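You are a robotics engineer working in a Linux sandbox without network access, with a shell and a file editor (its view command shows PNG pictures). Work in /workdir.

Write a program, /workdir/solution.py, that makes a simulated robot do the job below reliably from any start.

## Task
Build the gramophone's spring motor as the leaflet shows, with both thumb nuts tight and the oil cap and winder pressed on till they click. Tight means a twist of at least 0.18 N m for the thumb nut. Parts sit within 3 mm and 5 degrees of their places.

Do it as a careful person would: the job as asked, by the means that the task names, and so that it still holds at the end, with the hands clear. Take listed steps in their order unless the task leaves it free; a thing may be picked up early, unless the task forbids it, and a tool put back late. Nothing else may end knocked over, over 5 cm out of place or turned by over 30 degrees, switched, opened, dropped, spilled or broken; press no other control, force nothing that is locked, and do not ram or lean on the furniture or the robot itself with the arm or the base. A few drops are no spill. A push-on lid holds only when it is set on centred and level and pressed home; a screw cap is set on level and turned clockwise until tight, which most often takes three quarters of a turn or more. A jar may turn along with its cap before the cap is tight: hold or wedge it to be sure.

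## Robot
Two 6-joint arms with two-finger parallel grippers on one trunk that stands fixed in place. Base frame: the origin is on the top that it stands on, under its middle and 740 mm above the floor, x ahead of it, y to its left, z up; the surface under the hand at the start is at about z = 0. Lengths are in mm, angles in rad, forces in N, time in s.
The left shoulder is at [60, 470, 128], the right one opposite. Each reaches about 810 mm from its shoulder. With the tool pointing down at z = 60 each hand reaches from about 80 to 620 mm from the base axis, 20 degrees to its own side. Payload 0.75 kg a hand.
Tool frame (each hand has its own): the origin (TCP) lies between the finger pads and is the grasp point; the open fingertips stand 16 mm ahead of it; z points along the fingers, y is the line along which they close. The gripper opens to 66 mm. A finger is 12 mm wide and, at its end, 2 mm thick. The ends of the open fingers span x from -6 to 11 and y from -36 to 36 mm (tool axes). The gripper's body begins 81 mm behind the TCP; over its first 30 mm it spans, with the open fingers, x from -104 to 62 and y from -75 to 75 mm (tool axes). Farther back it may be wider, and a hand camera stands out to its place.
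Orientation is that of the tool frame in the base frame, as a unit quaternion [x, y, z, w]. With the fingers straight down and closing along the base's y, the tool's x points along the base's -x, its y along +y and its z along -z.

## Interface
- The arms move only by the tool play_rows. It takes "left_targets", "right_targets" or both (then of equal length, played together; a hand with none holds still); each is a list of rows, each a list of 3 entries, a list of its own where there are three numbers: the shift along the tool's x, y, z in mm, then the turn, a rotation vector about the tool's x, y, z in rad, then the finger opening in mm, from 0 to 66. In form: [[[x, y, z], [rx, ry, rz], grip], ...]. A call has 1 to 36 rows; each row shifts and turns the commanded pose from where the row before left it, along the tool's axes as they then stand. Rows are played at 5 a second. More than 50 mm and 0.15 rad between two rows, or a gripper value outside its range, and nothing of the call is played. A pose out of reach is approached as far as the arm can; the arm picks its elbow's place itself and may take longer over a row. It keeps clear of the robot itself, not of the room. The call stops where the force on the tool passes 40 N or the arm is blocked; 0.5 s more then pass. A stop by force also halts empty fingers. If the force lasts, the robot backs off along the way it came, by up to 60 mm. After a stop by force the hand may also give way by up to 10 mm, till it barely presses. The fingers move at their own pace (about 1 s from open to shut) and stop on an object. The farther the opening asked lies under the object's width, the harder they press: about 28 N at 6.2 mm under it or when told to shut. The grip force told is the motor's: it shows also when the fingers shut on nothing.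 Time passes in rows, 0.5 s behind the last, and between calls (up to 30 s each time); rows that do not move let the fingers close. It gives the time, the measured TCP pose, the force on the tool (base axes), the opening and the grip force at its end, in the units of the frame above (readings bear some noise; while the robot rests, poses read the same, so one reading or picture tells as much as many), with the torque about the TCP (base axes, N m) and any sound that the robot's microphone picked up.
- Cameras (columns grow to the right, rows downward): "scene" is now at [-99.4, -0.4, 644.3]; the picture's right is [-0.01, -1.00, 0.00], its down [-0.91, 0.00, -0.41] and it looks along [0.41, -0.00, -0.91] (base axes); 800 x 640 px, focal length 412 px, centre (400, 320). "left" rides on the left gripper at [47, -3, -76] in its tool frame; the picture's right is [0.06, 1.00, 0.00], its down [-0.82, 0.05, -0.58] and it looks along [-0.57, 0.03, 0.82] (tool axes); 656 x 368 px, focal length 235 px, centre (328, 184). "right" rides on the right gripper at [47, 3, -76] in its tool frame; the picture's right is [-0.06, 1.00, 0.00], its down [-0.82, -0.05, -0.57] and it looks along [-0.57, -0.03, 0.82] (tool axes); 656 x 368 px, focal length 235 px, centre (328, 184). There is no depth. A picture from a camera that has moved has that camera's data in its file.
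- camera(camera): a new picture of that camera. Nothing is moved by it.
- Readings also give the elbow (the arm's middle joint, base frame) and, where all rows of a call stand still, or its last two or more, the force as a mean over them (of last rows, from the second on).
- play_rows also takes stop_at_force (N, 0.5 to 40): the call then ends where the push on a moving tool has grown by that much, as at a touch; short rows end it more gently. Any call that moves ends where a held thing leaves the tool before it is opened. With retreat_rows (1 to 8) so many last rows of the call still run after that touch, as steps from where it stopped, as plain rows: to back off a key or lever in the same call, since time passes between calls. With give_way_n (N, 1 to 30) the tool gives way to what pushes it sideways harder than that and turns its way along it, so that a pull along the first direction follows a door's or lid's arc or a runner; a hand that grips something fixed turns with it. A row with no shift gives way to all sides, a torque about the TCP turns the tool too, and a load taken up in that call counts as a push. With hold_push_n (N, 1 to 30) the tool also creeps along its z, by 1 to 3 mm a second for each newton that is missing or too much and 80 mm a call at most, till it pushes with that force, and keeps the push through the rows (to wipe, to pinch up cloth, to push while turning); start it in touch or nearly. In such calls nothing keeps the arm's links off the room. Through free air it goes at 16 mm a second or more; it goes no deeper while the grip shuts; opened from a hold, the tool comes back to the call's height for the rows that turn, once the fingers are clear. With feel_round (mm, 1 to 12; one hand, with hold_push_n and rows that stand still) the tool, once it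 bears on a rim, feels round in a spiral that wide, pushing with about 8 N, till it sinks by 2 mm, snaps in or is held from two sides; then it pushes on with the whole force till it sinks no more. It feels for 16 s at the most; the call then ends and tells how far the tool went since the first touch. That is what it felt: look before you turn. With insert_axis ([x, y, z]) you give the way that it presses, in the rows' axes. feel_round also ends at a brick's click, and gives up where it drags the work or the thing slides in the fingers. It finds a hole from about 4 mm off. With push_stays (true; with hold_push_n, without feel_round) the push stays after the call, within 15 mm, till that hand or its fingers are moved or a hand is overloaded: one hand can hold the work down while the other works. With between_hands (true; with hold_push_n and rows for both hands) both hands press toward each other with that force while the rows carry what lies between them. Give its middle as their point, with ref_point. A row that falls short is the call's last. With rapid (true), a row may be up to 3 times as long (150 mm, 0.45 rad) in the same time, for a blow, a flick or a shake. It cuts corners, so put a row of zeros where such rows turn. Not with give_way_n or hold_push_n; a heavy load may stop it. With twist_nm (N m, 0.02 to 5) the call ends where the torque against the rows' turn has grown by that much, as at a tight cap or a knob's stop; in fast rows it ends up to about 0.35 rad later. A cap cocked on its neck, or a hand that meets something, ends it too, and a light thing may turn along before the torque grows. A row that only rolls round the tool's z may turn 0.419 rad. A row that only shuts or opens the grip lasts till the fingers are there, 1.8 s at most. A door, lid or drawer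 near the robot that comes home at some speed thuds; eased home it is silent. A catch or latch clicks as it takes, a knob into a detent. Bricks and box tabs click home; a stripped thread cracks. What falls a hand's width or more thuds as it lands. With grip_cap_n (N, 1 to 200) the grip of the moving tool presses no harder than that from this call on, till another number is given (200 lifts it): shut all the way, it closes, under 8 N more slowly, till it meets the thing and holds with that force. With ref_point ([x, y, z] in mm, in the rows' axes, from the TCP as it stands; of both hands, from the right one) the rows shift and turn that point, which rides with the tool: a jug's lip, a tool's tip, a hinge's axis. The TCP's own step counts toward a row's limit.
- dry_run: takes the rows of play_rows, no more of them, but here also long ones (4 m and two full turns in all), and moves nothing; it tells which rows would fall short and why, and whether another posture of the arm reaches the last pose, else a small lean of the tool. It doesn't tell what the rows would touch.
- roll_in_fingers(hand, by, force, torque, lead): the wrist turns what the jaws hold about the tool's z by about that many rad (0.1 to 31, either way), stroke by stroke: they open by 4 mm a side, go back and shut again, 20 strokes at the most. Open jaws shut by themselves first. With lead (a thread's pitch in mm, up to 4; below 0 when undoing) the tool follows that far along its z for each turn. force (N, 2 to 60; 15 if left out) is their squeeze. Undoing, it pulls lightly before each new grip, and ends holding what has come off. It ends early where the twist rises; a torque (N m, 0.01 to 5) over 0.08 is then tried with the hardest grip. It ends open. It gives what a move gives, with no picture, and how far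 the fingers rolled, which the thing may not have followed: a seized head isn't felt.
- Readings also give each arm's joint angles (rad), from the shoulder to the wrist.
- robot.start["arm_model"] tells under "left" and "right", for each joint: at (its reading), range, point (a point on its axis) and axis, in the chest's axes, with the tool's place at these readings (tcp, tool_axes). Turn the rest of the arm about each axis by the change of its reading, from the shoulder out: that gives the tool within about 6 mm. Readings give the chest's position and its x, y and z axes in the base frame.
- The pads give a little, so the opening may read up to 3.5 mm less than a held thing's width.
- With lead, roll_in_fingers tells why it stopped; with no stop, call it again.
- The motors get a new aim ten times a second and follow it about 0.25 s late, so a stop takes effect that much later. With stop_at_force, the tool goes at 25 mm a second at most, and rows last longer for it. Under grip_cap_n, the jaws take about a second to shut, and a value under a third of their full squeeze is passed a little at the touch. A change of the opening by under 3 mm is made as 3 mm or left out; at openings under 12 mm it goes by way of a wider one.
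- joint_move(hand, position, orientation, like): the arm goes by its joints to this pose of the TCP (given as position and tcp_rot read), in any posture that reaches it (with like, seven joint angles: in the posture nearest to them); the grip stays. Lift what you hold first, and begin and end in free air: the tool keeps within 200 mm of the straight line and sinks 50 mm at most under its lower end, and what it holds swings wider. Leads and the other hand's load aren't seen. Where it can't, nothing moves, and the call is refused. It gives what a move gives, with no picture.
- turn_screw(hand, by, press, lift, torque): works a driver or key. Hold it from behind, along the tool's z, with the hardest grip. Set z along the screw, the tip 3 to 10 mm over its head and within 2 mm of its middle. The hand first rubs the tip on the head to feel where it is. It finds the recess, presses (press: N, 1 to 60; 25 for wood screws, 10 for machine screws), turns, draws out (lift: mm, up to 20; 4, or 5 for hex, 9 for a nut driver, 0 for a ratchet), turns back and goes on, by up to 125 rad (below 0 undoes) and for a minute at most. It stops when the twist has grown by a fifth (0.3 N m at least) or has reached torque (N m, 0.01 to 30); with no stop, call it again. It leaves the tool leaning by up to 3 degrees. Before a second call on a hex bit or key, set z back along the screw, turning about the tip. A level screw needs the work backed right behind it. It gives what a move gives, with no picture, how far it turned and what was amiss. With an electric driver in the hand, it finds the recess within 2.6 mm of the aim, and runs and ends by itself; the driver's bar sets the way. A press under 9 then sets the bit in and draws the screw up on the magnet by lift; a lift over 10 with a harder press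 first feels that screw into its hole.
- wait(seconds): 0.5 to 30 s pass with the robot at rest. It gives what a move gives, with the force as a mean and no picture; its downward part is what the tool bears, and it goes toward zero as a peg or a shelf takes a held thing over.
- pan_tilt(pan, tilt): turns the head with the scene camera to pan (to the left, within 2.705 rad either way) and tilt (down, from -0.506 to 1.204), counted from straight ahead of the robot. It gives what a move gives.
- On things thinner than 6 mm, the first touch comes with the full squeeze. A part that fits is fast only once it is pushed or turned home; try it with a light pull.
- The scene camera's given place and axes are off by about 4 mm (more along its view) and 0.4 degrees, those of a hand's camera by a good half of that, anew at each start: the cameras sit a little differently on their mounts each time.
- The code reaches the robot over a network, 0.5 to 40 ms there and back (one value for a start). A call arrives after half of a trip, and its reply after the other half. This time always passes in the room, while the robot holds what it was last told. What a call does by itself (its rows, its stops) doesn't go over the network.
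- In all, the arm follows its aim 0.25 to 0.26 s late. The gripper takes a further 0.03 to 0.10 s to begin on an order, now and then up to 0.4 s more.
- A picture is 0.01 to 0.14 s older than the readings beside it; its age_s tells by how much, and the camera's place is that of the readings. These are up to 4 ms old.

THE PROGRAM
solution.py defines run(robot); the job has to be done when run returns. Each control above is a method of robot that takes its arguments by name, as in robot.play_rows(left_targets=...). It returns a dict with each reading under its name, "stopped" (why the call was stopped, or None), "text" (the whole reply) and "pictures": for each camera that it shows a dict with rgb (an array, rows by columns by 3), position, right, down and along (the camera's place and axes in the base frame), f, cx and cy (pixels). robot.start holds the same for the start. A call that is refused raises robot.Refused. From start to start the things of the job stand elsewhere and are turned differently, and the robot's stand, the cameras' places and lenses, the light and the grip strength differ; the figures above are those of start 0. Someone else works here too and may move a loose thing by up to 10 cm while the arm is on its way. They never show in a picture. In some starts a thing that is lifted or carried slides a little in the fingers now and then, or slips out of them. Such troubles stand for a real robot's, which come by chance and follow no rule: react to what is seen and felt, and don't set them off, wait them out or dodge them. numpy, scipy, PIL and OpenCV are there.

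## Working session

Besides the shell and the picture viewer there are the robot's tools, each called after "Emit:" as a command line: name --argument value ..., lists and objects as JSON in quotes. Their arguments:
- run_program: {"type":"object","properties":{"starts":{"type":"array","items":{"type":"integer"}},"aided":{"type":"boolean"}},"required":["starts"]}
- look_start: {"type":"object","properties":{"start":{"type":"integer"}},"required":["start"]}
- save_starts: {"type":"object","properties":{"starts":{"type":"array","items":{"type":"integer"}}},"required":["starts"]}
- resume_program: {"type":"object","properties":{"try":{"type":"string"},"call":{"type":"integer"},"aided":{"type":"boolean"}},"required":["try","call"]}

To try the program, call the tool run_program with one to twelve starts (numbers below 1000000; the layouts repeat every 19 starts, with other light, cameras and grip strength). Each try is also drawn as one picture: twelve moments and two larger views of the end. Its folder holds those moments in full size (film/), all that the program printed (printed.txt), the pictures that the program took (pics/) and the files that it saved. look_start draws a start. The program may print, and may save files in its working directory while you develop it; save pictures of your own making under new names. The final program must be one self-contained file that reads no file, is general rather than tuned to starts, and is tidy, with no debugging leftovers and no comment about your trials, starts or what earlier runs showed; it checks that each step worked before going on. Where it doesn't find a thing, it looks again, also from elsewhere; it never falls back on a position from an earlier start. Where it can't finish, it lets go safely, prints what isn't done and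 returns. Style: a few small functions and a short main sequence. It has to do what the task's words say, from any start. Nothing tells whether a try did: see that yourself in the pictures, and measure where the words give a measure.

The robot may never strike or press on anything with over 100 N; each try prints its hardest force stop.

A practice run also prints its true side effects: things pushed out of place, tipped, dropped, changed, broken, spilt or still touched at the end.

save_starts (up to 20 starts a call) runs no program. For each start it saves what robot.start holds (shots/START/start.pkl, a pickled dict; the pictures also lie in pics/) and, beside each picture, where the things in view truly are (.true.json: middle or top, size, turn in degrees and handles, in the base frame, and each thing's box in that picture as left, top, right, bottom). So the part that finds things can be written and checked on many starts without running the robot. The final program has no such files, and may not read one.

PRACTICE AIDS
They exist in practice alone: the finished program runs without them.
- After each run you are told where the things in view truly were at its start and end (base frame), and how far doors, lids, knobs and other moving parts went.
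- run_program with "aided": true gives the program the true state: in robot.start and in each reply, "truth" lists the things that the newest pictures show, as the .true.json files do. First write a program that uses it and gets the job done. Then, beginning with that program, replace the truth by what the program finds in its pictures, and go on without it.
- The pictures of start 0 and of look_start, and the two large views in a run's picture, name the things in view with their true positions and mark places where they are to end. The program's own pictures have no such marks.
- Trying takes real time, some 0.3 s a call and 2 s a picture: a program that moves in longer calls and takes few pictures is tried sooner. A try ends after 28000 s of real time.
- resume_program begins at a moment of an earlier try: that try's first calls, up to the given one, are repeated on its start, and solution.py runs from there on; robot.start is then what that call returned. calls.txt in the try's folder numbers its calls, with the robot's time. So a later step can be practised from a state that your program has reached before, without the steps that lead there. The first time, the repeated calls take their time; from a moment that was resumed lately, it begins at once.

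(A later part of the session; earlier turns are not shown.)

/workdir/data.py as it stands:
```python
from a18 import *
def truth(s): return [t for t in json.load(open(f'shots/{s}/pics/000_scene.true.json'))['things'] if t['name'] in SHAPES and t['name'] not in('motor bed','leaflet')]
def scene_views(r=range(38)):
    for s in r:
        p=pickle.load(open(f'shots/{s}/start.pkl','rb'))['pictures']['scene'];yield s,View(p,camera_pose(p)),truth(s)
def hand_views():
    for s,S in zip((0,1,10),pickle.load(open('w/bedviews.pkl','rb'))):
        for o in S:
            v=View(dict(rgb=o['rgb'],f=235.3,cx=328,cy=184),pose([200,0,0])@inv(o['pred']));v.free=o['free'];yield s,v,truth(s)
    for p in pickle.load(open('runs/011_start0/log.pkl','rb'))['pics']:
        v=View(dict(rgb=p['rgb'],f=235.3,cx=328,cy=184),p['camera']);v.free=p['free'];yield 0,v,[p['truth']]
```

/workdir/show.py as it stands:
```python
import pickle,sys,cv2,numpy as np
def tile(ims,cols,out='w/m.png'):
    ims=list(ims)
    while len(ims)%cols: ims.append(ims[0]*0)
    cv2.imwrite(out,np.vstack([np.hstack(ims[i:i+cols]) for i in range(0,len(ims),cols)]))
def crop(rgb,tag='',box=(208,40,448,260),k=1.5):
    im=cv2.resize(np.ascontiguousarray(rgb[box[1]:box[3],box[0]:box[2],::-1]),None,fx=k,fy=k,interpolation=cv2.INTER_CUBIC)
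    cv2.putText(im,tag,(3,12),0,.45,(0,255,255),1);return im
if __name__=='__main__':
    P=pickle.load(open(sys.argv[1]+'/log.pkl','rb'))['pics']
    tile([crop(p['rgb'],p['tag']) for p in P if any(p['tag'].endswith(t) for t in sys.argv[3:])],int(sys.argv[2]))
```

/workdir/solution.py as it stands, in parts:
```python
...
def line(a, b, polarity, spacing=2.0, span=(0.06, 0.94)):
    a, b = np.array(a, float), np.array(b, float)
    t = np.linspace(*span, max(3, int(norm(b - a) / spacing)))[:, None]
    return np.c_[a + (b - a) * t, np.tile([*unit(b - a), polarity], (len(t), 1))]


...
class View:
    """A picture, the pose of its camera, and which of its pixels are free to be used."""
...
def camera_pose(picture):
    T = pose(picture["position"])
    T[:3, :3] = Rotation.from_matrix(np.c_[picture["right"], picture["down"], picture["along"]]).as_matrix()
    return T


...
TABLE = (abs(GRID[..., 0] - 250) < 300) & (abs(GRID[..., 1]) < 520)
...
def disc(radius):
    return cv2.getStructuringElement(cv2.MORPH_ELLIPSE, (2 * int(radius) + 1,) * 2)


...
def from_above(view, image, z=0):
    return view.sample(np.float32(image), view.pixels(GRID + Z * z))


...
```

Emit:
run_program --starts '[100,101,102,103,104,105,106,107,108,109,110,111]' --aided false

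```text
start 100: the program ran to its end; ended at 1341 s after 1070 calls; force stops 0; side effects: none; picture: runs/027_start100/film.png
truly, at the start (base frame, mm): fibre wheel middle [49.0, 169.0, 19.0], turned -95.0 degrees; spring barrel middle [228.0, 375.0, 13.0], turned 84.0 degrees; brass wheel middle [359.0, 199.0, 20.0], turned 120.0 degrees; ratchet middle [335.0, -6.0, 8.0], turned -86.0 degrees; governor middle [120.0, 345.0, 20.0], turned -11.0 degrees; motor bridge middle [337.0, -275.0, 27.0], turned -76.0 degrees; pillar middle [380.0, 52.0, 21.0], turned 71.0 degrees; rubber cushion middle [313.0, -124.0, 5.0], turned 21.0 degrees; pillar middle [205.0, -280.0, 21.0], turned -46.0 degrees; rubber cushion middle [224.0, -358.0, 5.0], turned -171.0 degrees; turntable hub middle [180.0, 172.0, 9.0], turned -15.0 degrees; thumb nut middle [297.0, -78.0, 7.0], turned -11.0 degrees; thumb nut middle [3.0, -147.0, 7.0], turned 9.0 degrees; oil cap middle [274.0, 143.0, 9.0], turned -16.0 degrees; winder middle [81.0, -285.0, 9.0], turned 20.0 degrees; leaflet middle [523.0, 45.0, 133.0], turned -94.0 degrees
truly, at the end (base frame, mm): fibre wheel middle [200.0, -23.0, 37.0], turned -145.0 degrees; spring barrel middle [200.0, 45.0, 31.0], turned 24.0 degrees; brass wheel middle [200.0, 9.0, 38.0], turned 16.0 degrees; governor middle [198.0, -51.0, 38.0], turned 60.0 degrees; motor bridge middle [199.0, 0.0, 64.0], turned -90.0 degrees; pillar middle [200.0, 90.0, 39.0], turned 67.0 degrees; pillar middle [200.0, -90.0, 39.0], turned -1.0 degrees; rubber cushion middle [200.0, -89.0, 73.0], turned -112.0 degrees; turntable hub middle [200.0, -22.0, 77.0], turned -60.0 degrees; thumb nut middle [200.0, 90.0, 84.0], turned -39.0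 degrees; thumb nut middle [200.0, -90.0, 84.0], turned -65.0 degrees; oil cap middle [200.0, -53.0, 78.0], turned -1.0 degrees; winder middle [200.0, 45.0, 89.0], turned 90.0 degrees; bridge rest middle [337.0, -275.0, 11.0], turned -76.0 degrees; wheel board middle [280.0, 245.0, 13.0], turned -90.0 degrees; mug middle [570.0, -530.0, 48.0], turned -78.0 degrees
The spring motor is built.

start 101: the program ran to its end; ended at 1527 s after 1353 calls; force stops 0; side effects: none; picture: runs/027_start101/film.png
truly, at the start (base frame, mm): fibre wheel middle [55.0, 123.0, 19.0], turned -164.0 degrees; spring barrel middle [79.0, 316.0, 13.0], turned 143.0 degrees; brass wheel middle [359.0, 337.0, 20.0], turned -47.0 degrees; ratchet middle [53.0, -71.0, 8.0], turned -15.0 degrees; governor middle [42.0, 216.0, 20.0], turned 125.0 degrees; motor bridge middle [283.0, -232.0, 27.0], turned -90.0 degrees; pillar middle [315.0, 29.0, 21.0], turned 84.0 degrees; rubber cushion middle [95.0, -344.0, 5.0], turned 56.0 degrees; pillar middle [107.0, -252.0, 21.0], turned 109.0 degrees; rubber cushion middle [392.0, 140.0, 5.0], turned 66.0 degrees; turntable hub middle [162.0, 339.0, 9.0], turned 34.0 degrees; thumb nut middle [408.0, -224.0, 7.0], turned -110.0 degrees; thumb nut middle [198.0, -240.0, 7.0], turned 56.0 degrees; oil cap middle [125.0, -173.0, 9.0], turned 25.0 degrees; winder middle [297.0, 138.0, 9.0], turned -70.0 degrees; bridge rest middle [283.0, -232.0, 11.0], turned -90.0 degrees
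truly, at the end (base frame, mm): fibre wheel middle [200.0, 27.0, 37.0], turned -179.0 degrees; spring barrel middle [200.0, 95.0, 31.0], turned 143.0 degrees; brass wheel middle [200.0, 59.0, 38.0], turned -106.0 degrees; governor middle [197.0, -4.0, 38.0], turned 122.0 degrees; motor bridge middle [199.0, 50.0, 64.0], turned -90.0 degrees; pillar middle [200.0, 140.0, 39.0], turned 55.0 degrees; rubber cushion middle [199.0, -40.0, 73.0], turned -68.0 degrees; pillar middle [200.0, -40.0, 39.0], turned 123.0 degrees; turntable hub middle [200.0, 27.0, 77.0], turned 4.0 degrees; thumb nut middle [200.0, 140.0, 84.0], turned -121.0 degrees; thumb nut middle [200.0, -40.0, 84.0], turned 49.0 degrees; oil cap middle [200.0, -3.0, 78.0], turned 39.0 degrees; winder middle [200.0, 95.0, 89.0], turned 90.0 degrees; wheel board middle [296.0, 313.0, 13.0], turned -79.0 degrees; bridge rest middle [283.0, -232.0, 11.0], turned -90.0 degrees; mug middle [570.0, -480.0, 48.0], turned -78.0 degrees
The spring motor is built.

start 102: the program ran to its end; ended at 753 s after 682 calls; force stops 0; side effects: none; picture: runs/027_start102/film.png
truly, at the start (base frame, mm): fibre wheel middle [60.0, 118.0, 19.0], turned 108.0 degrees; spring barrel middle [370.0, 277.0, 13.0], turned -176.0 degrees; brass wheel middle [331.0, 175.0, 20.0], turned -7.0 degrees; ratchet middle [66.0, 314.0, 8.0], turned -157.0 degrees; governor middle [205.0, 340.0, 20.0], turned -174.0 degrees; motor bridge middle [223.0, -320.0, 27.0], turned -109.0 degrees; pillar middle [364.0, 72.0, 21.0], turned 18.0 degrees; rubber cushion middle [78.0, -344.0, 5.0], turned -135.0 degrees; pillar middle [301.0, -73.0, 21.0], turned -52.0 degrees; rubber cushion middle [462.0,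 -280.0, 5.0], turned 29.0 degrees; turntable hub middle [98.0, 31.0, 9.0], turned -166.0 degrees; thumb nut middle [-7.0, -263.0, 7.0], turned -160.0 degrees; thumb nut middle [78.0, -24.0, 7.0], turned -172.0 degrees; oil cap middle [167.0, 239.0, 9.0], turned -164.0 degrees; winder middle [351.0, -177.0, 9.0], turned -10.0 degrees; wheel board middle [276.0, 263.0, 13.0], turned -88.0 degrees
truly, at the end (base frame, mm): fibre wheel middle [200.0, -23.0, 37.0], turned 93.0 degrees; spring barrel middle [200.0, 45.0, 31.0], turned 136.0 degrees; brass wheel middle [200.0, 9.0, 38.0], turned -52.0 degrees; governor middle [198.0, -55.0, 38.0], turned 132.0 degrees; motor bridge middle [199.0, 0.0, 65.0], turned -90.0 degrees; pillar middle [200.0, 90.0, 39.0], turned -23.0 degrees; rubber cushion middle [78.0, -344.0, 5.0], turned -135.0 degrees; pillar middle [200.0, -90.0, 39.0], turned -22.0 degrees; rubber cushion middle [200.0, 90.0, 74.0], turned 22.0 degrees; turntable hub middle [98.0, 31.0, 9.0], turned -166.0 degrees; thumb nut middle [309.0, -1.0, 7.0], turned 157.0 degrees; thumb nut middle [78.0, -24.0, 7.0], turned -172.0 degrees; oil cap middle [167.0, 239.0, 9.0], turned -164.0 degrees; winder middle [351.0, -177.0, 9.0], turned -10.0 degrees; bridge rest middle [223.0, -320.0, 11.0], turned -109.0 degrees; wheel board middle [276.0, 263.0, 13.0], turned -88.0 degrees
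Stopped: rubber cushion on post 6: it can't be seen or got at
Not done: rubber cushion on post 6, thumb nut on post 1, thumb nut on post 6, winder on post 2, turntable hub on post 4, oil cap on post 5

start 103: the program ran to its end; ended at 1378 s after 1070 calls; force stops 0; side effects: none; picture: runs/027_start103/film.png
truly, at the start (base frame, mm): fibre wheel middle [329.0, 70.0, 19.0], turned -62.0 degrees; spring barrel middle [177.0, 212.0, 13.0], turned 92.0 degrees; brass wheel middle [45.0, 204.0, 20.0], turned 115.0 degrees; ratchet middle [67.0, 182.0, 8.0], turned 171.0 degrees; governor middle [345.0, 279.0, 20.0], turned -115.0 degrees; motor bridge middle [269.0, -284.0, 27.0], turned -89.0 degrees; pillar middle [318.0, -60.0, 21.0], turned -74.0 degrees; rubber cushion middle [105.0, -197.0, 5.0], turned 116.0 degrees; pillar middle [359.0, -313.0, 21.0], turned 66.0 degrees; rubber cushion middle [55.0, 69.0, 5.0], turned -37.0 degrees; turntable hub middle [130.0, 345.0, 9.0], turned -131.0 degrees; thumb nut middle [170.0, -159.0, 7.0], turned 128.0 degrees; thumb nut middle [320.0, -122.0, 7.0], turned 64.0 degrees; oil cap middle [203.0, -239.0, 9.0], turned -3.0 degrees; winder middle [80.0, -58.0, 9.0], turned -92.0 degrees; leaflet middle [502.0, 17.0, 133.0], turned -83.0 degrees
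truly, at the end (base frame, mm): fibre wheel middle [200.0, -23.0, 37.0], turned -92.0 degrees; spring barrel middle [200.0, 45.0, 31.0], turned 63.0 degrees; brass wheel middle [200.0, 9.0, 38.0], turned -166.0 degrees; governor middle [202.0, -55.0, 38.0], turned -149.0 degrees; motor bridge middle [199.0, 0.0, 64.0], turned -90.0 degrees; pillar middle [200.0, 90.0, 39.0], turned -105.0 degrees; pillar middle [200.0, -90.0, 39.0], turned 113.0 degrees; turntable hub middle [200.0, -23.0, 77.0], turned 7.0 degrees; thumb nut middle [200.0, -90.0, 84.0], turned 115.0 degrees; thumb nut middle [200.0, 90.0, 84.0], turned 10.0 degrees; oil cap middle [200.0, -53.0, 78.0], turned 86.0 degrees; winder middle [200.0, 45.0, 89.0], turned 90.0 degrees; bridge rest middle [269.0, -284.0, 11.0], turned -89.0 degrees; wheel board middle [280.0, 245.0, 13.0], turned -90.0 degrees; mug middle [570.0, -530.0, 48.0], turned -78.0 degrees
The spring motor is built.

start 104: the program ran to its end; ended at 1514 s after 1242 calls; force stops 0; side effects: none; picture: runs/027_start104/film.png
truly, at the start (base frame, mm): fibre wheel middle [62.0, 177.0, 19.0], turned -162.0 degrees; spring barrel middle [175.0, 268.0, 13.0], turned 63.0 degrees; brass wheel middle [329.0, 272.0, 20.0], turned -61.0 degrees; governor middle [90.0, -8.0, 20.0], turned -7.0 degrees; motor bridge middle [334.0, -284.0, 27.0], turned -93.0 degrees; pillar middle [309.0, -142.0, 21.0], turned -81.0 degrees; rubber cushion middle [17.0, -197.0, 5.0], turned 123.0 degrees; pillar middle [259.0, -156.0, 21.0], turned -141.0 degrees; rubber cushion middle [59.0, -299.0, 5.0], turned 82.0 degrees; turntable hub middle [41.0, -78.0, 9.0], turned -93.0 degrees; thumb nut middle [292.0, 58.0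, 7.0], turned 78.0 degrees; thumb nut middle [98.0, -181.0, 7.0], turned 109.0 degrees; oil cap middle [166.0, -392.0, 9.0], turned -10.0 degrees; winder middle [149.0, -316.0, 9.0], turned -57.0 degrees; leaflet middle [506.0, 81.0, 133.0], turned -97.0 degrees; bridge rest middle [334.0, -284.0, 11.0], turned -93.0 degrees
truly, at the end (base frame, mm): fibre wheel middle [200.0, -23.0, 37.0], turned -162.0 degrees; spring barrel middle [200.0, 45.0, 31.0], turned 35.0 degrees; brass wheel middle [200.0, 9.0, 38.0], turned -122.0 degrees; motor bridge middle [200.0, 0.0, 64.0], turned -90.0 degrees; pillar middle [200.0, 90.0, 39.0], turned -113.0 degrees; pillar middle [199.0, -90.0, 39.0], turned -112.0 degrees; rubber cushion middle [199.0, -90.0, 73.0], turned 66.0 degrees; turntable hub middle [200.0, -23.0, 77.0], turned -122.0 degrees; thumb nut middle [200.0, 90.0, 84.0], turned -26.0 degrees; thumb nut middle [200.0, -90.0, 84.0], turned 102.0 degrees; oil cap middle [200.0, -53.0, 78.0], turned -79.0 degrees; winder middle [200.0, 45.0, 89.0], turned 90.0 degrees; bridge rest middle [334.0, -284.0, 11.0], turned -93.0 degrees; wheel board middle [276.0, 212.0, 13.0], turned -89.0 degrees; mug middle [570.0, -530.0, 48.0], turned -78.0 degrees; leaflet middle [506.0, 81.0, 133.0], turned -97.0 degrees
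The spring motor is built.

start 105: the program ran to its end; ended at 1366 s after 1212 calls; force stops 0; side effects: none; picture: runs/027_start105/film.png
truly, at the start (base frame, mm): fibre wheel middle [182.0, 199.0, 19.0], turned 37.0 degrees; spring barrel middle [373.0, 362.0, 13.0], turned -1.0 degrees; brass wheel middle [330.0, 127.0, 20.0], turned -19.0 degrees; ratchet middle [111.0, -78.0, 8.0], turned -34.0 degrees; governor middle [206.0, 268.0, 20.0], turned -176.0 degrees; motor bridge middle [256.0, -269.0, 27.0], turned -94.0 degrees; pillar middle [373.0, -18.0, 21.0], turned -102.0 degrees; rubber cushion middle [324.0, -224.0, 5.0], turned 152.0 degrees; pillar middle [117.0, -274.0, 21.0], turned -149.0 degrees; rubber cushion middle [287.0, -14.0, 5.0], turned 38.0 degrees; turntable hub middle [63.0, 203.0, 9.0], turned -42.0 degrees; thumb nut middle [92.0, -331.0, 7.0], turned 70.0 degrees; thumb nut middle [332.0, 60.0, 7.0], turned 31.0 degrees; oil cap middle [176.0, 357.0, 9.0], turned -87.0 degrees; winder middle [368.0, -94.0, 9.0], turned 80.0 degrees; leaflet middle [519.0, -52.0, 133.0], turned -85.0 degrees
truly, at the end (base frame, mm): fibre wheel middle [200.0, -23.0, 37.0], turned 8.0 degrees; spring barrel middle [200.0, 45.0, 31.0], turned -76.0 degrees; brass wheel middle [200.0, 9.0, 38.0], turned -64.0 degrees; governor middle [199.0, -56.0, 38.0], turned 157.0 degrees; motor bridge middle [200.0, 0.0, 64.0], turned -90.0 degrees; pillar middle [200.0, 90.0, 39.0], turned -158.0 degrees; rubber cushion middle [199.0, -90.0, 73.0], turned -113.0 degrees; pillar middle [199.0, -90.0, 39.0], turned -134.0 degrees; turntable hub middle [200.0, -23.0, 77.0], turned -44.0 degrees; thumb nut middle [200.0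, -90.0, 84.0], turned -41.0 degrees; thumb nut middle [200.0, 90.0, 84.0], turned -48.0 degrees; oil cap middle [200.0, -53.0, 78.0], turned -132.0 degrees; winder middle [200.0, 45.0, 89.0], turned 90.0 degrees; bridge rest middle [256.0, -269.0, 11.0], turned -94.0 degrees; wheel board middle [280.0, 245.0, 13.0], turned -90.0 degrees; mug middle [570.0, -530.0, 48.0], turned -78.0 degrees
The spring motor is built.

start 106: the program ran to its end; ended at 1592 s after 1434 calls; force stops 0; side effects: none; picture: runs/027_start106/film.png
truly, at the start (base frame, mm): fibre wheel middle [40.0, 166.0, 19.0], turned 3.0 degrees; spring barrel middle [120.0, 320.0, 13.0], turned 143.0 degrees; brass wheel middle [225.0, 283.0, 20.0], turned 123.0 degrees; ratchet middle [176.0, 173.0, 8.0], turned -135.0 degrees; governor middle [342.0, 298.0, 20.0], turned -20.0 degrees; motor bridge middle [278.0, -251.0, 27.0], turned -70.0 degrees; pillar middle [414.0, -314.0, 21.0], turned 15.0 degrees; rubber cushion middle [290.0, -57.0, 5.0], turned 52.0 degrees; pillar middle [78.0, -209.0, 21.0], turned 6.0 degrees; rubber cushion middle [78.0, -346.0, 5.0], turned 73.0 degrees; turntable hub middle [110.0, 184.0, 9.0], turned -144.0 degrees; thumb nut middle [174.0, -281.0, 7.0], turned 110.0 degrees; thumb nut middle [-5.0, -167.0, 7.0], turned -175.0 degrees; oil cap middle [105.0, 74.0, 9.0], turned 159.0 degrees; winder middle [170.0, -377.0, 9.0], turned 125.0 degrees; bridge rest middle [278.0, -251.0, 11.0], turned -70.0 degrees
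truly, at the end (base frame, mm): fibre wheel middle [194.0, -27.0, 37.0], turned 6.0 degrees; spring barrel middle [198.0, 40.0, 31.0], turned 126.0 degrees; brass wheel middle [196.0, 5.0, 38.0], turned 74.0 degrees; governor middle [196.0, -57.0, 38.0], turned -87.0 degrees; motor bridge middle [195.0, -4.0, 64.0], turned -94.0 degrees; pillar middle [191.0, -95.0, 39.0], turned 64.0 degrees; pillar middle [200.0, 86.0, 39.0], turned -57.0 degrees; rubber cushion middle [190.0, -95.0, 73.0], turned -27.0 degrees; turntable hub middle [194.0, -27.0, 77.0], turned -165.0 degrees; thumb nut middle [191.0, -94.0, 84.0], turned 95.0 degrees; thumb nut middle [200.0, 85.0, 84.0], turned 75.0 degrees; oil cap middle [193.0, -57.0, 78.0], turned 156.0 degrees; winder middle [198.0, 40.0, 89.0], turned 87.0 degrees; bridge rest middle [278.0, -251.0, 11.0], turned -70.0 degrees; wheel board middle [280.0, 245.0, 13.0], turned -90.0 degrees; mug middle [570.0, -530.0, 48.0], turned -78.0 degrees
The spring motor is built.

start 107: the program ran to its end; ended at 6101 s after 2337 calls; force stops 0; side effects: none; picture: runs/027_start107/film.png
truly, at the start (base frame, mm): fibre wheel middle [484.0, 301.0, 19.0], turned 157.0 degrees; spring barrel middle [93.0, 254.0, 13.0], turned -56.0 degrees; brass wheel middle [9.0, 250.0, 20.0], turned -20.0 degrees; ratchet middle [155.0, 329.0, 8.0], turned -138.0 degrees; governor middle [198.0, 428.0, 20.0], turned 38.0 degrees; motor bridge middle [287.0, -231.0, 27.0], turned -92.0 degrees; pillar middle [153.0, -301.0, 21.0], turned 100.0 degrees; rubber cushion middle [422.0, -291.0, 5.0], turned 156.0 degrees; pillar middle [81.0, -5.0, 21.0], turned -23.0 degrees; rubber cushion middle [390.0, 48.0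, 5.0], turned 51.0 degrees; turntable hub middle [127.0, -161.0, 9.0], turned -4.0 degrees; thumb nut middle [313.0, 155.0, 7.0], turned 7.0 degrees; thumb nut middle [296.0, -63.0, 7.0], turned 76.0 degrees; oil cap middle [182.0, -140.0, 9.0], turned -54.0 degrees; winder middle [54.0, -247.0, 9.0], turned 123.0 degrees; leaflet middle [534.0, -1.0, 133.0], turned -95.0 degrees
truly, at the end (base frame, mm): fibre wheel middle [556.0, 336.0, 19.0], turned 155.0 degrees; spring barrel middle [315.0, -18.0, 13.0], turned -44.0 degrees; brass wheel middle [195.0, -121.0, 20.0], turned 32.0 degrees; ratchet middle [105.0, 193.0, 8.0], turned -158.0 degrees; governor middle [106.0, -88.0, 20.0], turned -27.0 degrees; motor bridge middle [287.0, -231.0, 27.0], turned -92.0 degrees; pillar middle [119.0, -165.0, 21.0], turned 118.0 degrees; rubber cushion middle [422.0, -291.0, 5.0], turned 156.0 degrees; pillar middle [81.0, -5.0, 21.0], turned -23.0 degrees; rubber cushion middle [105.0, 134.0, 5.0], turned 120.0 degrees; turntable hub middle [345.0, -76.0, 9.0], turned -53.0 degrees; thumb nut middle [313.0, 155.0, 7.0], turned 7.0 degrees; thumb nut middle [194.0, -198.0, 7.0], turned 110.0 degrees; oil cap middle [119.0, -17.0, 9.0], turned -155.0 degrees; winder middle [135.0, -226.0, 9.0], turned 162.0 degrees; wheel board middle [280.0, 295.0, 13.0], turned -90.0 degrees
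Stopped: fibre wheel on post 4: stopped in row 3 (left hand): the held thing left the tool; the commanded pose is now the measured one
Not done: fibre wheel on post 4, spring barrel on post 2, ratchet on post 2, brass wheel on post 3, governor on post 5, pillar on post 1, pillar on post 6, motor bridge on post 4, rubber cushion on post 1, rubber cushion on post 6, thumb nut on post 1, thumb nut on post 6, winder on post 2, turntable hub on post 4, oil cap on post 5

start 108: the program ran to its end; ended at 1750 s after 1320 calls; force stops 0; side effects: none; picture: runs/027_start108/film.png
truly, at the start (base frame, mm): fibre wheel middle [200.0, 299.0, 19.0], turned 86.0 degrees; spring barrel middle [321.0, -26.0, 13.0], turned -143.0 degrees; brass wheel middle [290.0, -170.0, 15.0], turned -134.0 degrees; ratchet middle [66.0, 64.0, 8.0], turned -62.0 degrees; governor middle [201.0, 155.0, 32.0], turned 12.0 degrees; motor bridge middle [281.0, -365.0, 27.0], turned -79.0 degrees; pillar middle [42.0, -221.0, 21.0], turned 98.0 degrees; rubber cushion middle [301.0, -97.0, 5.0], turned -108.0 degrees; pillar middle [376.0, -286.0, 21.0], turned 108.0 degrees; rubber cushion middle [84.0, -284.0, 5.0], turned 42.0 degrees; turntable hub middle [111.0, -205.0, 9.0], turned -77.0 degrees; thumb nut middle [177.0, -252.0, 7.0], turned -41.0 degrees; thumb nut middle [323.0, -179.0, 7.0], turned -177.0 degrees; oil cap middle [96.0, -42.0, 9.0], turned 175.0 degrees; winder middle [44.0, -86.0, 9.0], turned 96.0 degrees; motor bed middle [200.0, -100.0, 48.0], turned -90.0 degrees
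truly, at the end (base frame, mm): fibre wheel middle [200.0, -122.0, 37.0], turned 121.0 degrees; spring barrel middle [200.0, -54.0, 31.0], turned -112.0 degrees; brass wheel middle [200.0, -90.0, 38.0], turned -104.0 degrees; governor middle [200.0, -149.0, 38.0], turned -5.0 degrees; motor bridge middle [200.0, -99.0, 64.0], turned -90.0 degrees; pillar middle [199.0, -9.0, 39.0], turned 100.0 degrees; pillar middle [200.0, -189.0, 39.0], turned 140.0 degrees; rubber cushion middle [200.0, -189.0, 73.0], turned 19.0 degrees; turntable hub middle [200.0, -122.0, 77.0], turned -2.0 degrees; thumb nut middle [200.0, -189.0, 84.0], turned -43.0 degrees; thumb nut middle [199.0, -9.0, 84.0], turned -102.0 degrees; oil cap middle [200.0, -152.0, 78.0], turned -34.0 degrees; winder middle [200.0, -54.0, 89.0], turned 89.0 degrees; bridge rest middle [281.0, -365.0, 11.0], turned -79.0 degrees; mug middle [570.0, -630.0, 48.0], turned -78.0 degrees; wheel board middle [199.0, 109.0, 13.0], turned -96.0 degrees
The spring motor is built.

start 109: the program ran to its end; ended at 1564 s after 1317 calls; force stops 0; side effects: none; picture: runs/027_start109/film.png
truly, at the start (base frame, mm): fibre wheel middle [9.0, 198.0, 19.0], turned -161.0 degrees; spring barrel middle [61.0, 276.0, 13.0], turned -99.0 degrees; brass wheel middle [115.0, 198.0, 20.0], turned -53.0 degrees; ratchet middle [75.0, 130.0, 8.0], turned -21.0 degrees; governor middle [334.0, 334.0, 20.0], turned 83.0 degrees; motor bridge middle [325.0, -280.0, 27.0], turned -93.0 degrees; pillar middle [245.0, -310.0, 21.0], turned 168.0 degrees; rubber cushion middle [362.0, 12.0, 5.0], turned 89.0 degrees; pillar middle [130.0, -334.0, 21.0], turned 19.0 degrees; rubber cushion middle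 [64.0, -161.0, 5.0], turned 112.0 degrees; turntable hub middle [142.0, -287.0, 9.0], turned 118.0 degrees; thumb nut middle [196.0, -397.0, 7.0], turned 21.0 degrees; thumb nut middle [244.0, -152.0, 7.0], turned -61.0 degrees; oil cap middle [125.0, -192.0, 9.0], turned -135.0 degrees; winder middle [334.0, -51.0, 9.0], turned -48.0 degrees; motor bed middle [200.0, 0.0, 48.0], turned -90.0 degrees
truly, at the end (base frame, mm): fibre wheel middle [200.0, -24.0, 37.0], turned -141.0 degrees; spring barrel middle [200.0, 45.0, 31.0], turned -100.0 degrees; brass wheel middle [200.0, 9.0, 38.0], turned -68.0 degrees; governor middle [199.0, -51.0, 38.0], turned 14.0 degrees; motor bridge middle [200.0, 0.0, 64.0], turned -90.0 degrees; pillar middle [200.0, 90.0, 39.0], turned 157.0 degrees; pillar middle [199.0, -91.0, 39.0], turned 54.0 degrees; rubber cushion middle [199.0, -90.0, 73.0], turned 67.0 degrees; turntable hub middle [200.0, -24.0, 77.0], turned 148.0 degrees; thumb nut middle [199.0, -90.0, 84.0], turned 42.0 degrees; thumb nut middle [200.0, 90.0, 84.0], turned -144.0 degrees; oil cap middle [200.0, -53.0, 78.0], turned -119.0 degrees; winder middle [200.0, 45.0, 89.0], turned 91.0 degrees; bridge rest middle [325.0, -280.0, 11.0], turned -93.0 degrees; wheel board middle [280.0, 245.0, 13.0], turned -90.0 degrees; mug middle [570.0, -530.0, 48.0], turned -78.0 degrees
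The spring motor is built.

start 110: the program ran to its end; ended at 1344 s after 1113 calls; force stops 0; side effects: none; picture: runs/027_start110/film.png
truly, at the start (base frame, mm): fibre wheel middle [82.0, 141.0, 19.0], turned -162.0 degrees; spring barrel middle [193.0, 183.0, 13.0], turned -133.0 degrees; brass wheel middle [304.0, 329.0, 32.0], turned -154.0 degrees; ratchet middle [287.0, 152.0, 8.0], turned -123.0 degrees; governor middle [66.0, 277.0, 20.0], turned 55.0 degrees; motor bridge middle [295.0, -276.0, 27.0], turned -90.0 degrees; pillar middle [109.0, -343.0, 21.0], turned 92.0 degrees; rubber cushion middle [360.0, -245.0, 5.0], turned 114.0 degrees; pillar middle [20.0, -102.0, 21.0], turned -94.0 degrees; rubber cushion middle [284.0, -127.0, 5.0], turned -23.0 degrees; turntable hub middle [373.0, -46.0, 9.0], turned -51.0 degrees; thumb nut middle [103.0, -97.0, 7.0], turned -60.0 degrees; thumb nut middle [325.0, 12.0, 7.0], turned 76.0 degrees; oil cap middle [19.0, -198.0, 9.0], turned -49.0 degrees; winder middle [326.0, 81.0, 9.0], turned 161.0 degrees; leaflet middle [513.0, 43.0, 133.0], turned -90.0 degrees
truly, at the end (base frame, mm): fibre wheel middle [200.0, -23.0, 37.0], turned -116.0 degrees; spring barrel middle [200.0, 45.0, 31.0], turned -164.0 degrees; brass wheel middle [200.0, 9.0, 38.0], turned 145.0 degrees; governor middle [197.0, -52.0, 38.0], turned 69.0 degrees; motor bridge middle [200.0, -1.0, 64.0], turned -90.0 degrees; pillar middle [200.0, -90.0, 39.0], turned 112.0 degrees; pillar middle [200.0, 90.0, 39.0], turned -112.0 degrees; turntable hub middle [200.0, -23.0, 77.0], turned -111.0 degrees; thumb nut middle [200.0, -90.0, 84.0], turned -35.0 degrees; thumb nut middle [200.0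, 90.0, 84.0], turned 55.0 degrees; oil cap middle [200.0, -53.0, 78.0], turned -64.0 degrees; winder middle [200.0, 45.0, 89.0], turned 90.0 degrees; bridge rest middle [295.0, -276.0, 11.0], turned -90.0 degrees; wheel board middle [322.0, 264.0, 13.0], turned -88.0 degrees; mug middle [570.0, -530.0, 48.0], turned -78.0 degrees
The spring motor is built.

start 111: the program ran to its end; ended at 1189 s after 1020 calls; force stops 0; side effects: none; picture: runs/027_start111/film.png
truly, at the start (base frame, mm): fibre wheel middle [135.0, 237.0, 19.0], turned -161.0 degrees; spring barrel middle [182.0, 360.0, 13.0], turned -177.0 degrees; brass wheel middle [91.0, 133.0, 20.0], turned -153.0 degrees; ratchet middle [197.0, 186.0, 8.0], turned 119.0 degrees; governor middle [9.0, 205.0, 20.0], turned -172.0 degrees; motor bridge middle [254.0, -300.0, 27.0], turned -98.0 degrees; pillar middle [88.0, -275.0, 21.0], turned 33.0 degrees; rubber cushion middle [336.0, -47.0, 5.0], turned 87.0 degrees; pillar middle [2.0, -106.0, 21.0], turned 1.0 degrees; rubber cushion middle [337.0, -6.0, 5.0], turned -92.0 degrees; turntable hub middle [121.0, -199.0, 9.0], turned -85.0 degrees; thumb nut middle [156.0, -321.0, 7.0], turned 19.0 degrees; thumb nut middle [43.0, -195.0, 7.0], turned -83.0 degrees; oil cap middle [319.0, 73.0, 9.0], turned 82.0 degrees; winder middle [354.0, -266.0, 9.0], turned 74.0 degrees; leaflet middle [494.0, 49.0, 133.0], turned -93.0 degrees
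truly, at the end (base frame, mm): fibre wheel middle [200.0, -23.0, 37.0], turned -145.0 degrees; spring barrel middle [200.0, 45.0, 31.0], turned 137.0 degrees; brass wheel middle [200.0, 9.0, 38.0], turned -153.0 degrees; governor middle [201.0, -56.0, 38.0], turned -156.0 degrees; motor bridge middle [200.0, 0.0, 64.0], turned -90.0 degrees; pillar middle [199.0, -90.0, 39.0], turned 56.0 degrees; rubber cushion middle [200.0, -90.0, 73.0], turned 86.0 degrees; pillar middle [200.0, 90.0, 39.0], turned 22.0 degrees; turntable hub middle [200.0, -23.0, 77.0], turned -72.0 degrees; thumb nut middle [200.0, -90.0, 84.0], turned 17.0 degrees; thumb nut middle [200.0, 90.0, 84.0], turned -165.0 degrees; oil cap middle [200.0, -53.0, 78.0], turned 53.0 degrees; winder middle [200.0, 45.0, 89.0], turned 90.0 degrees; bridge rest middle [254.0, -300.0, 11.0], turned -98.0 degrees; wheel board middle [280.0, 245.0, 13.0], turned -90.0 degrees; mug middle [570.0, -530.0, 48.0], turned -78.0 degrees
The spring motor is built.
```

```bash
cd /workdir; ls runs/027_start102 | head -20; ls runs/027_start102/pics | wc -l; ls shots/7 shots/7/pics; python3 - <<'E'
import json,glob
for s in (7,26,12,31):
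    f=glob.glob(f'shots/{s}/pics/*scene*.true.json')[0]
    d=json.load(open(f))
    print(s,[(t['name'][:8],t.get('centre',t.get('middle'))) for t in (d if isinstance(d,list) else d['things']) if t['name'] in('rubber cushion','fibre wheel','leaflet')])
E
head -5 runs/027_start102/calls.txt
```

```text
calls.txt
film
film.png
pics
printed.txt
solution.py
220
shots/7:
pics
start.pkl

shots/7/pics:
000_left.json
000_left.png
000_left.true.json
000_right.json
000_right.png
000_right.true.json
000_scene.json
000_scene.png
000_scene.true.json
7 [('fibre wh', [60.0, 118.0, 19.0]), ('rubber c', [78.0, -344.0, 5.0]), ('rubber c', [462.0, -281.0, 5.0]), ('leaflet', [532.0, 49.0, 133.0])]
26 [('fibre wh', [60.0, 118.0, 19.0]), ('rubber c', [78.0, -344.0, 5.0]), ('rubber c', [462.0, -280.0, 5.0])]
12 [('fibre wh', [484.0, 301.0, 19.0]), ('rubber c', [422.0, -291.0, 5.0]), ('rubber c', [390.0, 48.0, 5.0])]
31 [('fibre wh', [484.0, 301.0, 19.0]), ('rubber c', [422.0, -291.0, 5.0]), ('rubber c', [390.0, 48.0, 5.0]), ('leaflet', [534.0, -1.0, 133.0])]
1 0.8 s joint_move
2 0.8 s dry_run
3 3.3 s play_rows
4 4.0 s joint_move
5 4.7 s play_rows
```

View /workdir/runs/027_start102/film.png

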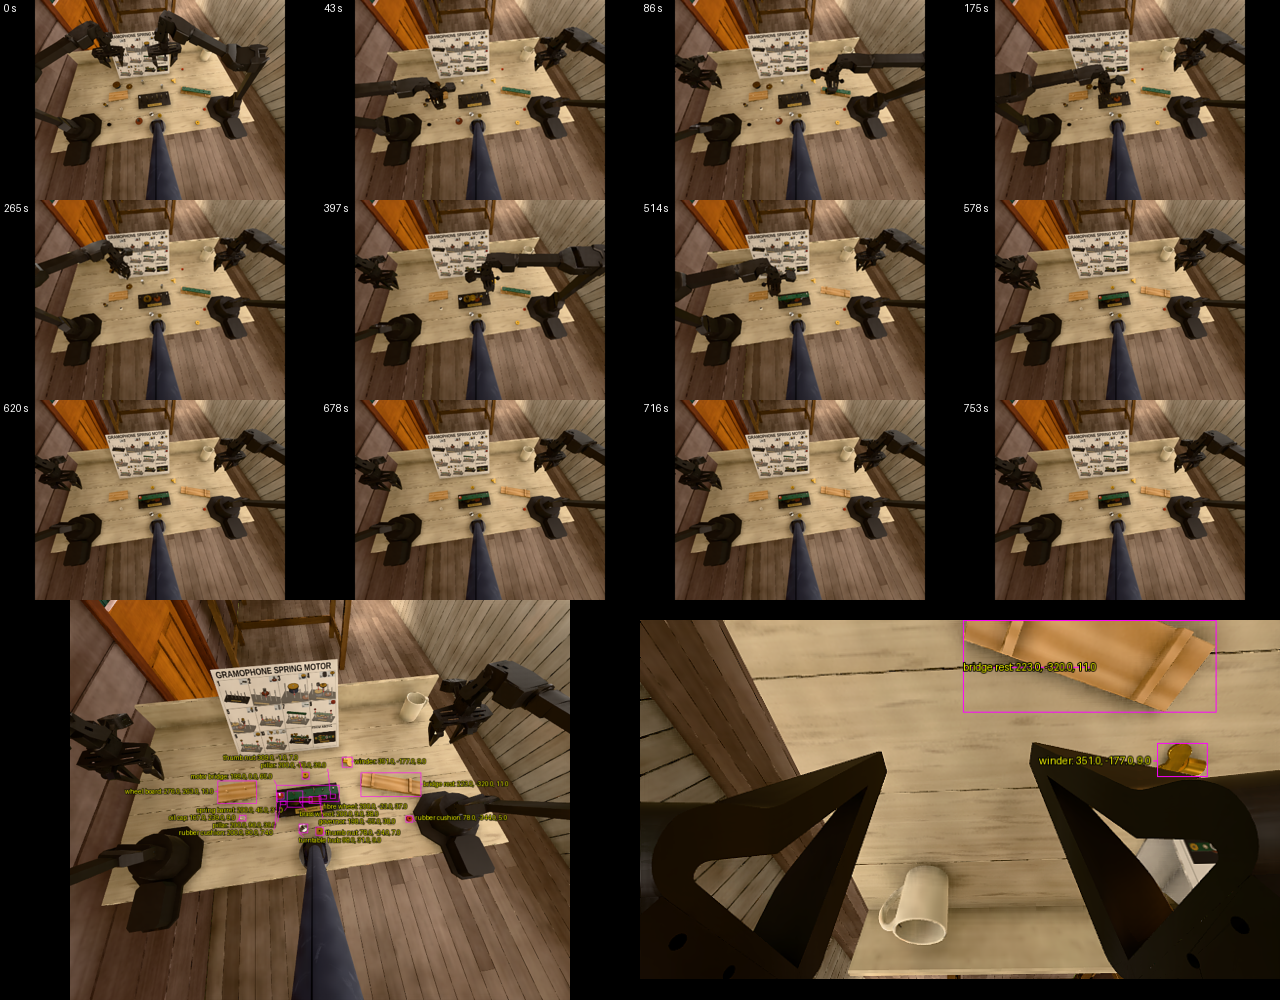

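View /workdir/runs/027_start107/film.png

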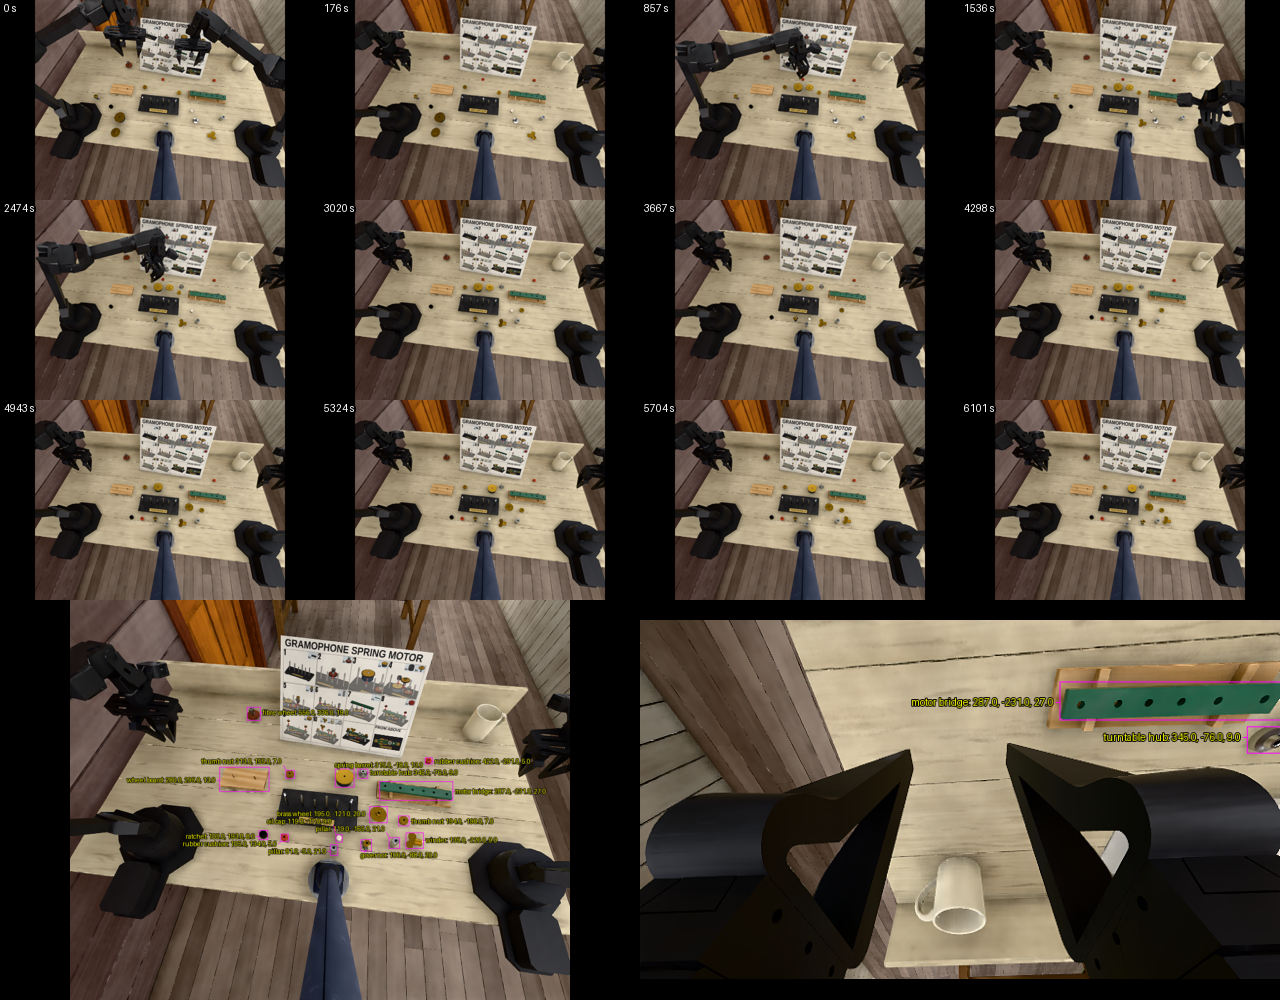

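```bash
cd /workdir; cat a22.py | head -60; ls runs/027_start107/pics | grep scene | head; ls runs/027_start102/pics | grep scene.png | tail -30 | tr '\n' ' '; cat runs/027_start102/pics/$(ls runs/027_start102/pics | grep scene.json | tail -1)
```

```text
from data import *
from room import *
import time,types
NAMES=SMALL_PARTS+['pillar','rubber cushion','thumb nut']
def job(a):
    s,v,ts=a;t0=time.time()
    v.maps=evidence(v);arms=[types.SimpleNamespace(shoulder=np.array([60,y,128.])) for y in(470,-470)]
    sc,bed=find_bed(v);sl,leaf=find_leaflet(v);fixed=fixtures(robot_feet(arms),leaf);lv=ledges(v,fixed,bed)
    n,lab,st,_=cv2.connectedComponentsWithStats(np.uint8(v.maps['plate']>.5))
    arm=np.isin(lab,[i for i in range(1,n) if st[i,1]<100 and 0<1 and st[i,4]>1500]);v.maps['odd']*=1-cv2.dilate(np.uint8(arm),disc(4))
    B=find_bridge(v,fixed,lv)
    F=sightings(v,fixed,lv,robot_feet(arms)+bed_solids(bed)+[apply(b.pose,CLOUDS[b.name]) for b in B],list(dict.fromkeys(NAMES)))
    I,extra=share_out(F,NAMES);I+=B
    im=v.rgb[...,::-1].copy();out=[f'MISS leaflet {sl:.2f}']*int(sl<.2);errs=[];low=[]
    off=np.median([min(((middle(i.name,i.pose)-t['centre'])[:2] for i in I),key=norm) for t in ts],0)
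    for t in ts:
        c=[i for i in I if i.name==t['name']];d=[norm((middle(i.name,i.pose)-t['centre'])[:2]-off) for i in c]
        if not c or min(d)>12: out.append(f"MISS {t['name']} {t['centre'][:2]} {np.round(d)} {[round(i.score,2) for i in c]}");continue
        i=c[np.argmin(d)];errs.append(min(d));low.append((round(i.score,2),i.name[:7]))
        if t['name']=='motor bridge':
            e=np.degrees(wrap(heading(i.pose[:,0])-np.radians(t['yaw'])))
            out+=[f"br {e:.0f}"]*int(abs(e)<178)
        if upright(i.pose)!=(t['tilt']<5): out.append(f"TILT {t['name']}")
        if abs(middle(i.name,i.pose)[2]-t['centre'][2])>4: out.append(f"LEVEL {t['name']}")
    for i in I+extra: cv2.polylines(im,[silhouette(v,apply(i.pose,CLOUDS[i.name]))],True,(255,0,0) if any(i is k for k in I) else (0,0,255))
    for r in F: cv2.circle(im,tuple(np.int32(v.pixels(middle(r[0].name,r[0].pose)))),2,(255,0,255),-1)
    top=from_above(v,im).astype('u1');top[(fixed>0)&(cv2.erode(fixed,disc(1))==0)]=(0,0,255);top[(lv>0)&(cv2.erode(lv,disc(1))==0)]=(0,255,0)
    return f"{s} n{len(F)} e{max(errs+[0]):.0f} {min(low+[(9,)])} {' '.join(out)} {[(e.name[:4],round(e.score,2),*e.pose[:2,3].astype(int).tolist()) for e in extra][:3]} {time.time()-t0:.0f}s",top[::-1,::-1][40:-20,30:-30]
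from multiprocessing import Pool
cv2.setNumThreads(1)
O=Pool(2).map(job,list(scene_views(eval(sys.argv[1]))))
for o in O:
  if any(k in o[0] for k in('MISS','LEVEL','TILT','br ','[(')): print(o[0].replace('np.float64','').replace('np.float32',''))
tile([cv2.resize(o[1],None,fx=1.35,fy=1.35) for o in O][:6],3)

print([int(o[0].split()[1][1:]) for o in O],O[0][0][-4:])
000_scene.json
000_scene.png
014_scene.json
014_scene.png
1012_scene.json
1012_scene.png
1114_scene.json
1114_scene.png
1154_scene.json
1154_scene.png
137_scene.png 177_scene.png 228_scene.png 269_scene.png 303_scene.png 338_scene.png 373_scene.png 412_scene.png 448_scene.png 480_scene.png 520_scene.png 552_scene.png 561_scene.png 570_scene.png 579_scene.png 588_scene.png 597_scene.png 606_scene.png 615_scene.png 624_scene.png 633_scene.png 642_scene.png 651_scene.png 660_scene.png 669_scene.png 678_scene.png 687_scene.png 696_scene.png 705_scene.png 714_scene.png {"position": [-99.7, -8.5, 644.7], "right": [-0.1408, -0.99, 0.0], "down": [-0.8987, 0.1278, -0.4195], "along": [0.4154, -0.0591, -0.9077], "f": 299.6, "cx": 400.0, "cy": 320.0, "age_s": 0.1}
```

```bash
cd /workdir; cat > e1.py <<'E'
import json,sys
from job import *
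from show import tile
def load(p):
    j=json.load(open(p+'.json'));j['rgb']=cv2.imread(p+'.png')[...,::-1].copy();return View(j,camera_pose(j))
if __name__=='__main__':
    ims=[]
    for p in sys.argv[1:]:
        v=load(p);top=from_above(v,v.rgb[...,::-1]).astype('u1').copy()
        for x in range(0,760,100): cv2.line(top,(0,int((x+150)/3)),(20,int((x+150)/3)),(0,0,255),1)
        top[TABLE&~(cv2.erode(np.uint8(TABLE),disc(1))>0)]=(255,0,0)
        ims.append(cv2.resize(top[::-1,::-1],None,fx=1.5,fy=1.5))
    tile(ims,2)
E
python3 e1.py runs/027_start107/pics/1012_scene runs/027_start102/pics/714_scene runs/027_start108/pics/014_scene runs/027_start101/pics/014_scene; cp solution.py final_v1.py; cp stub.py solution.py
```

```text
(no output)
```

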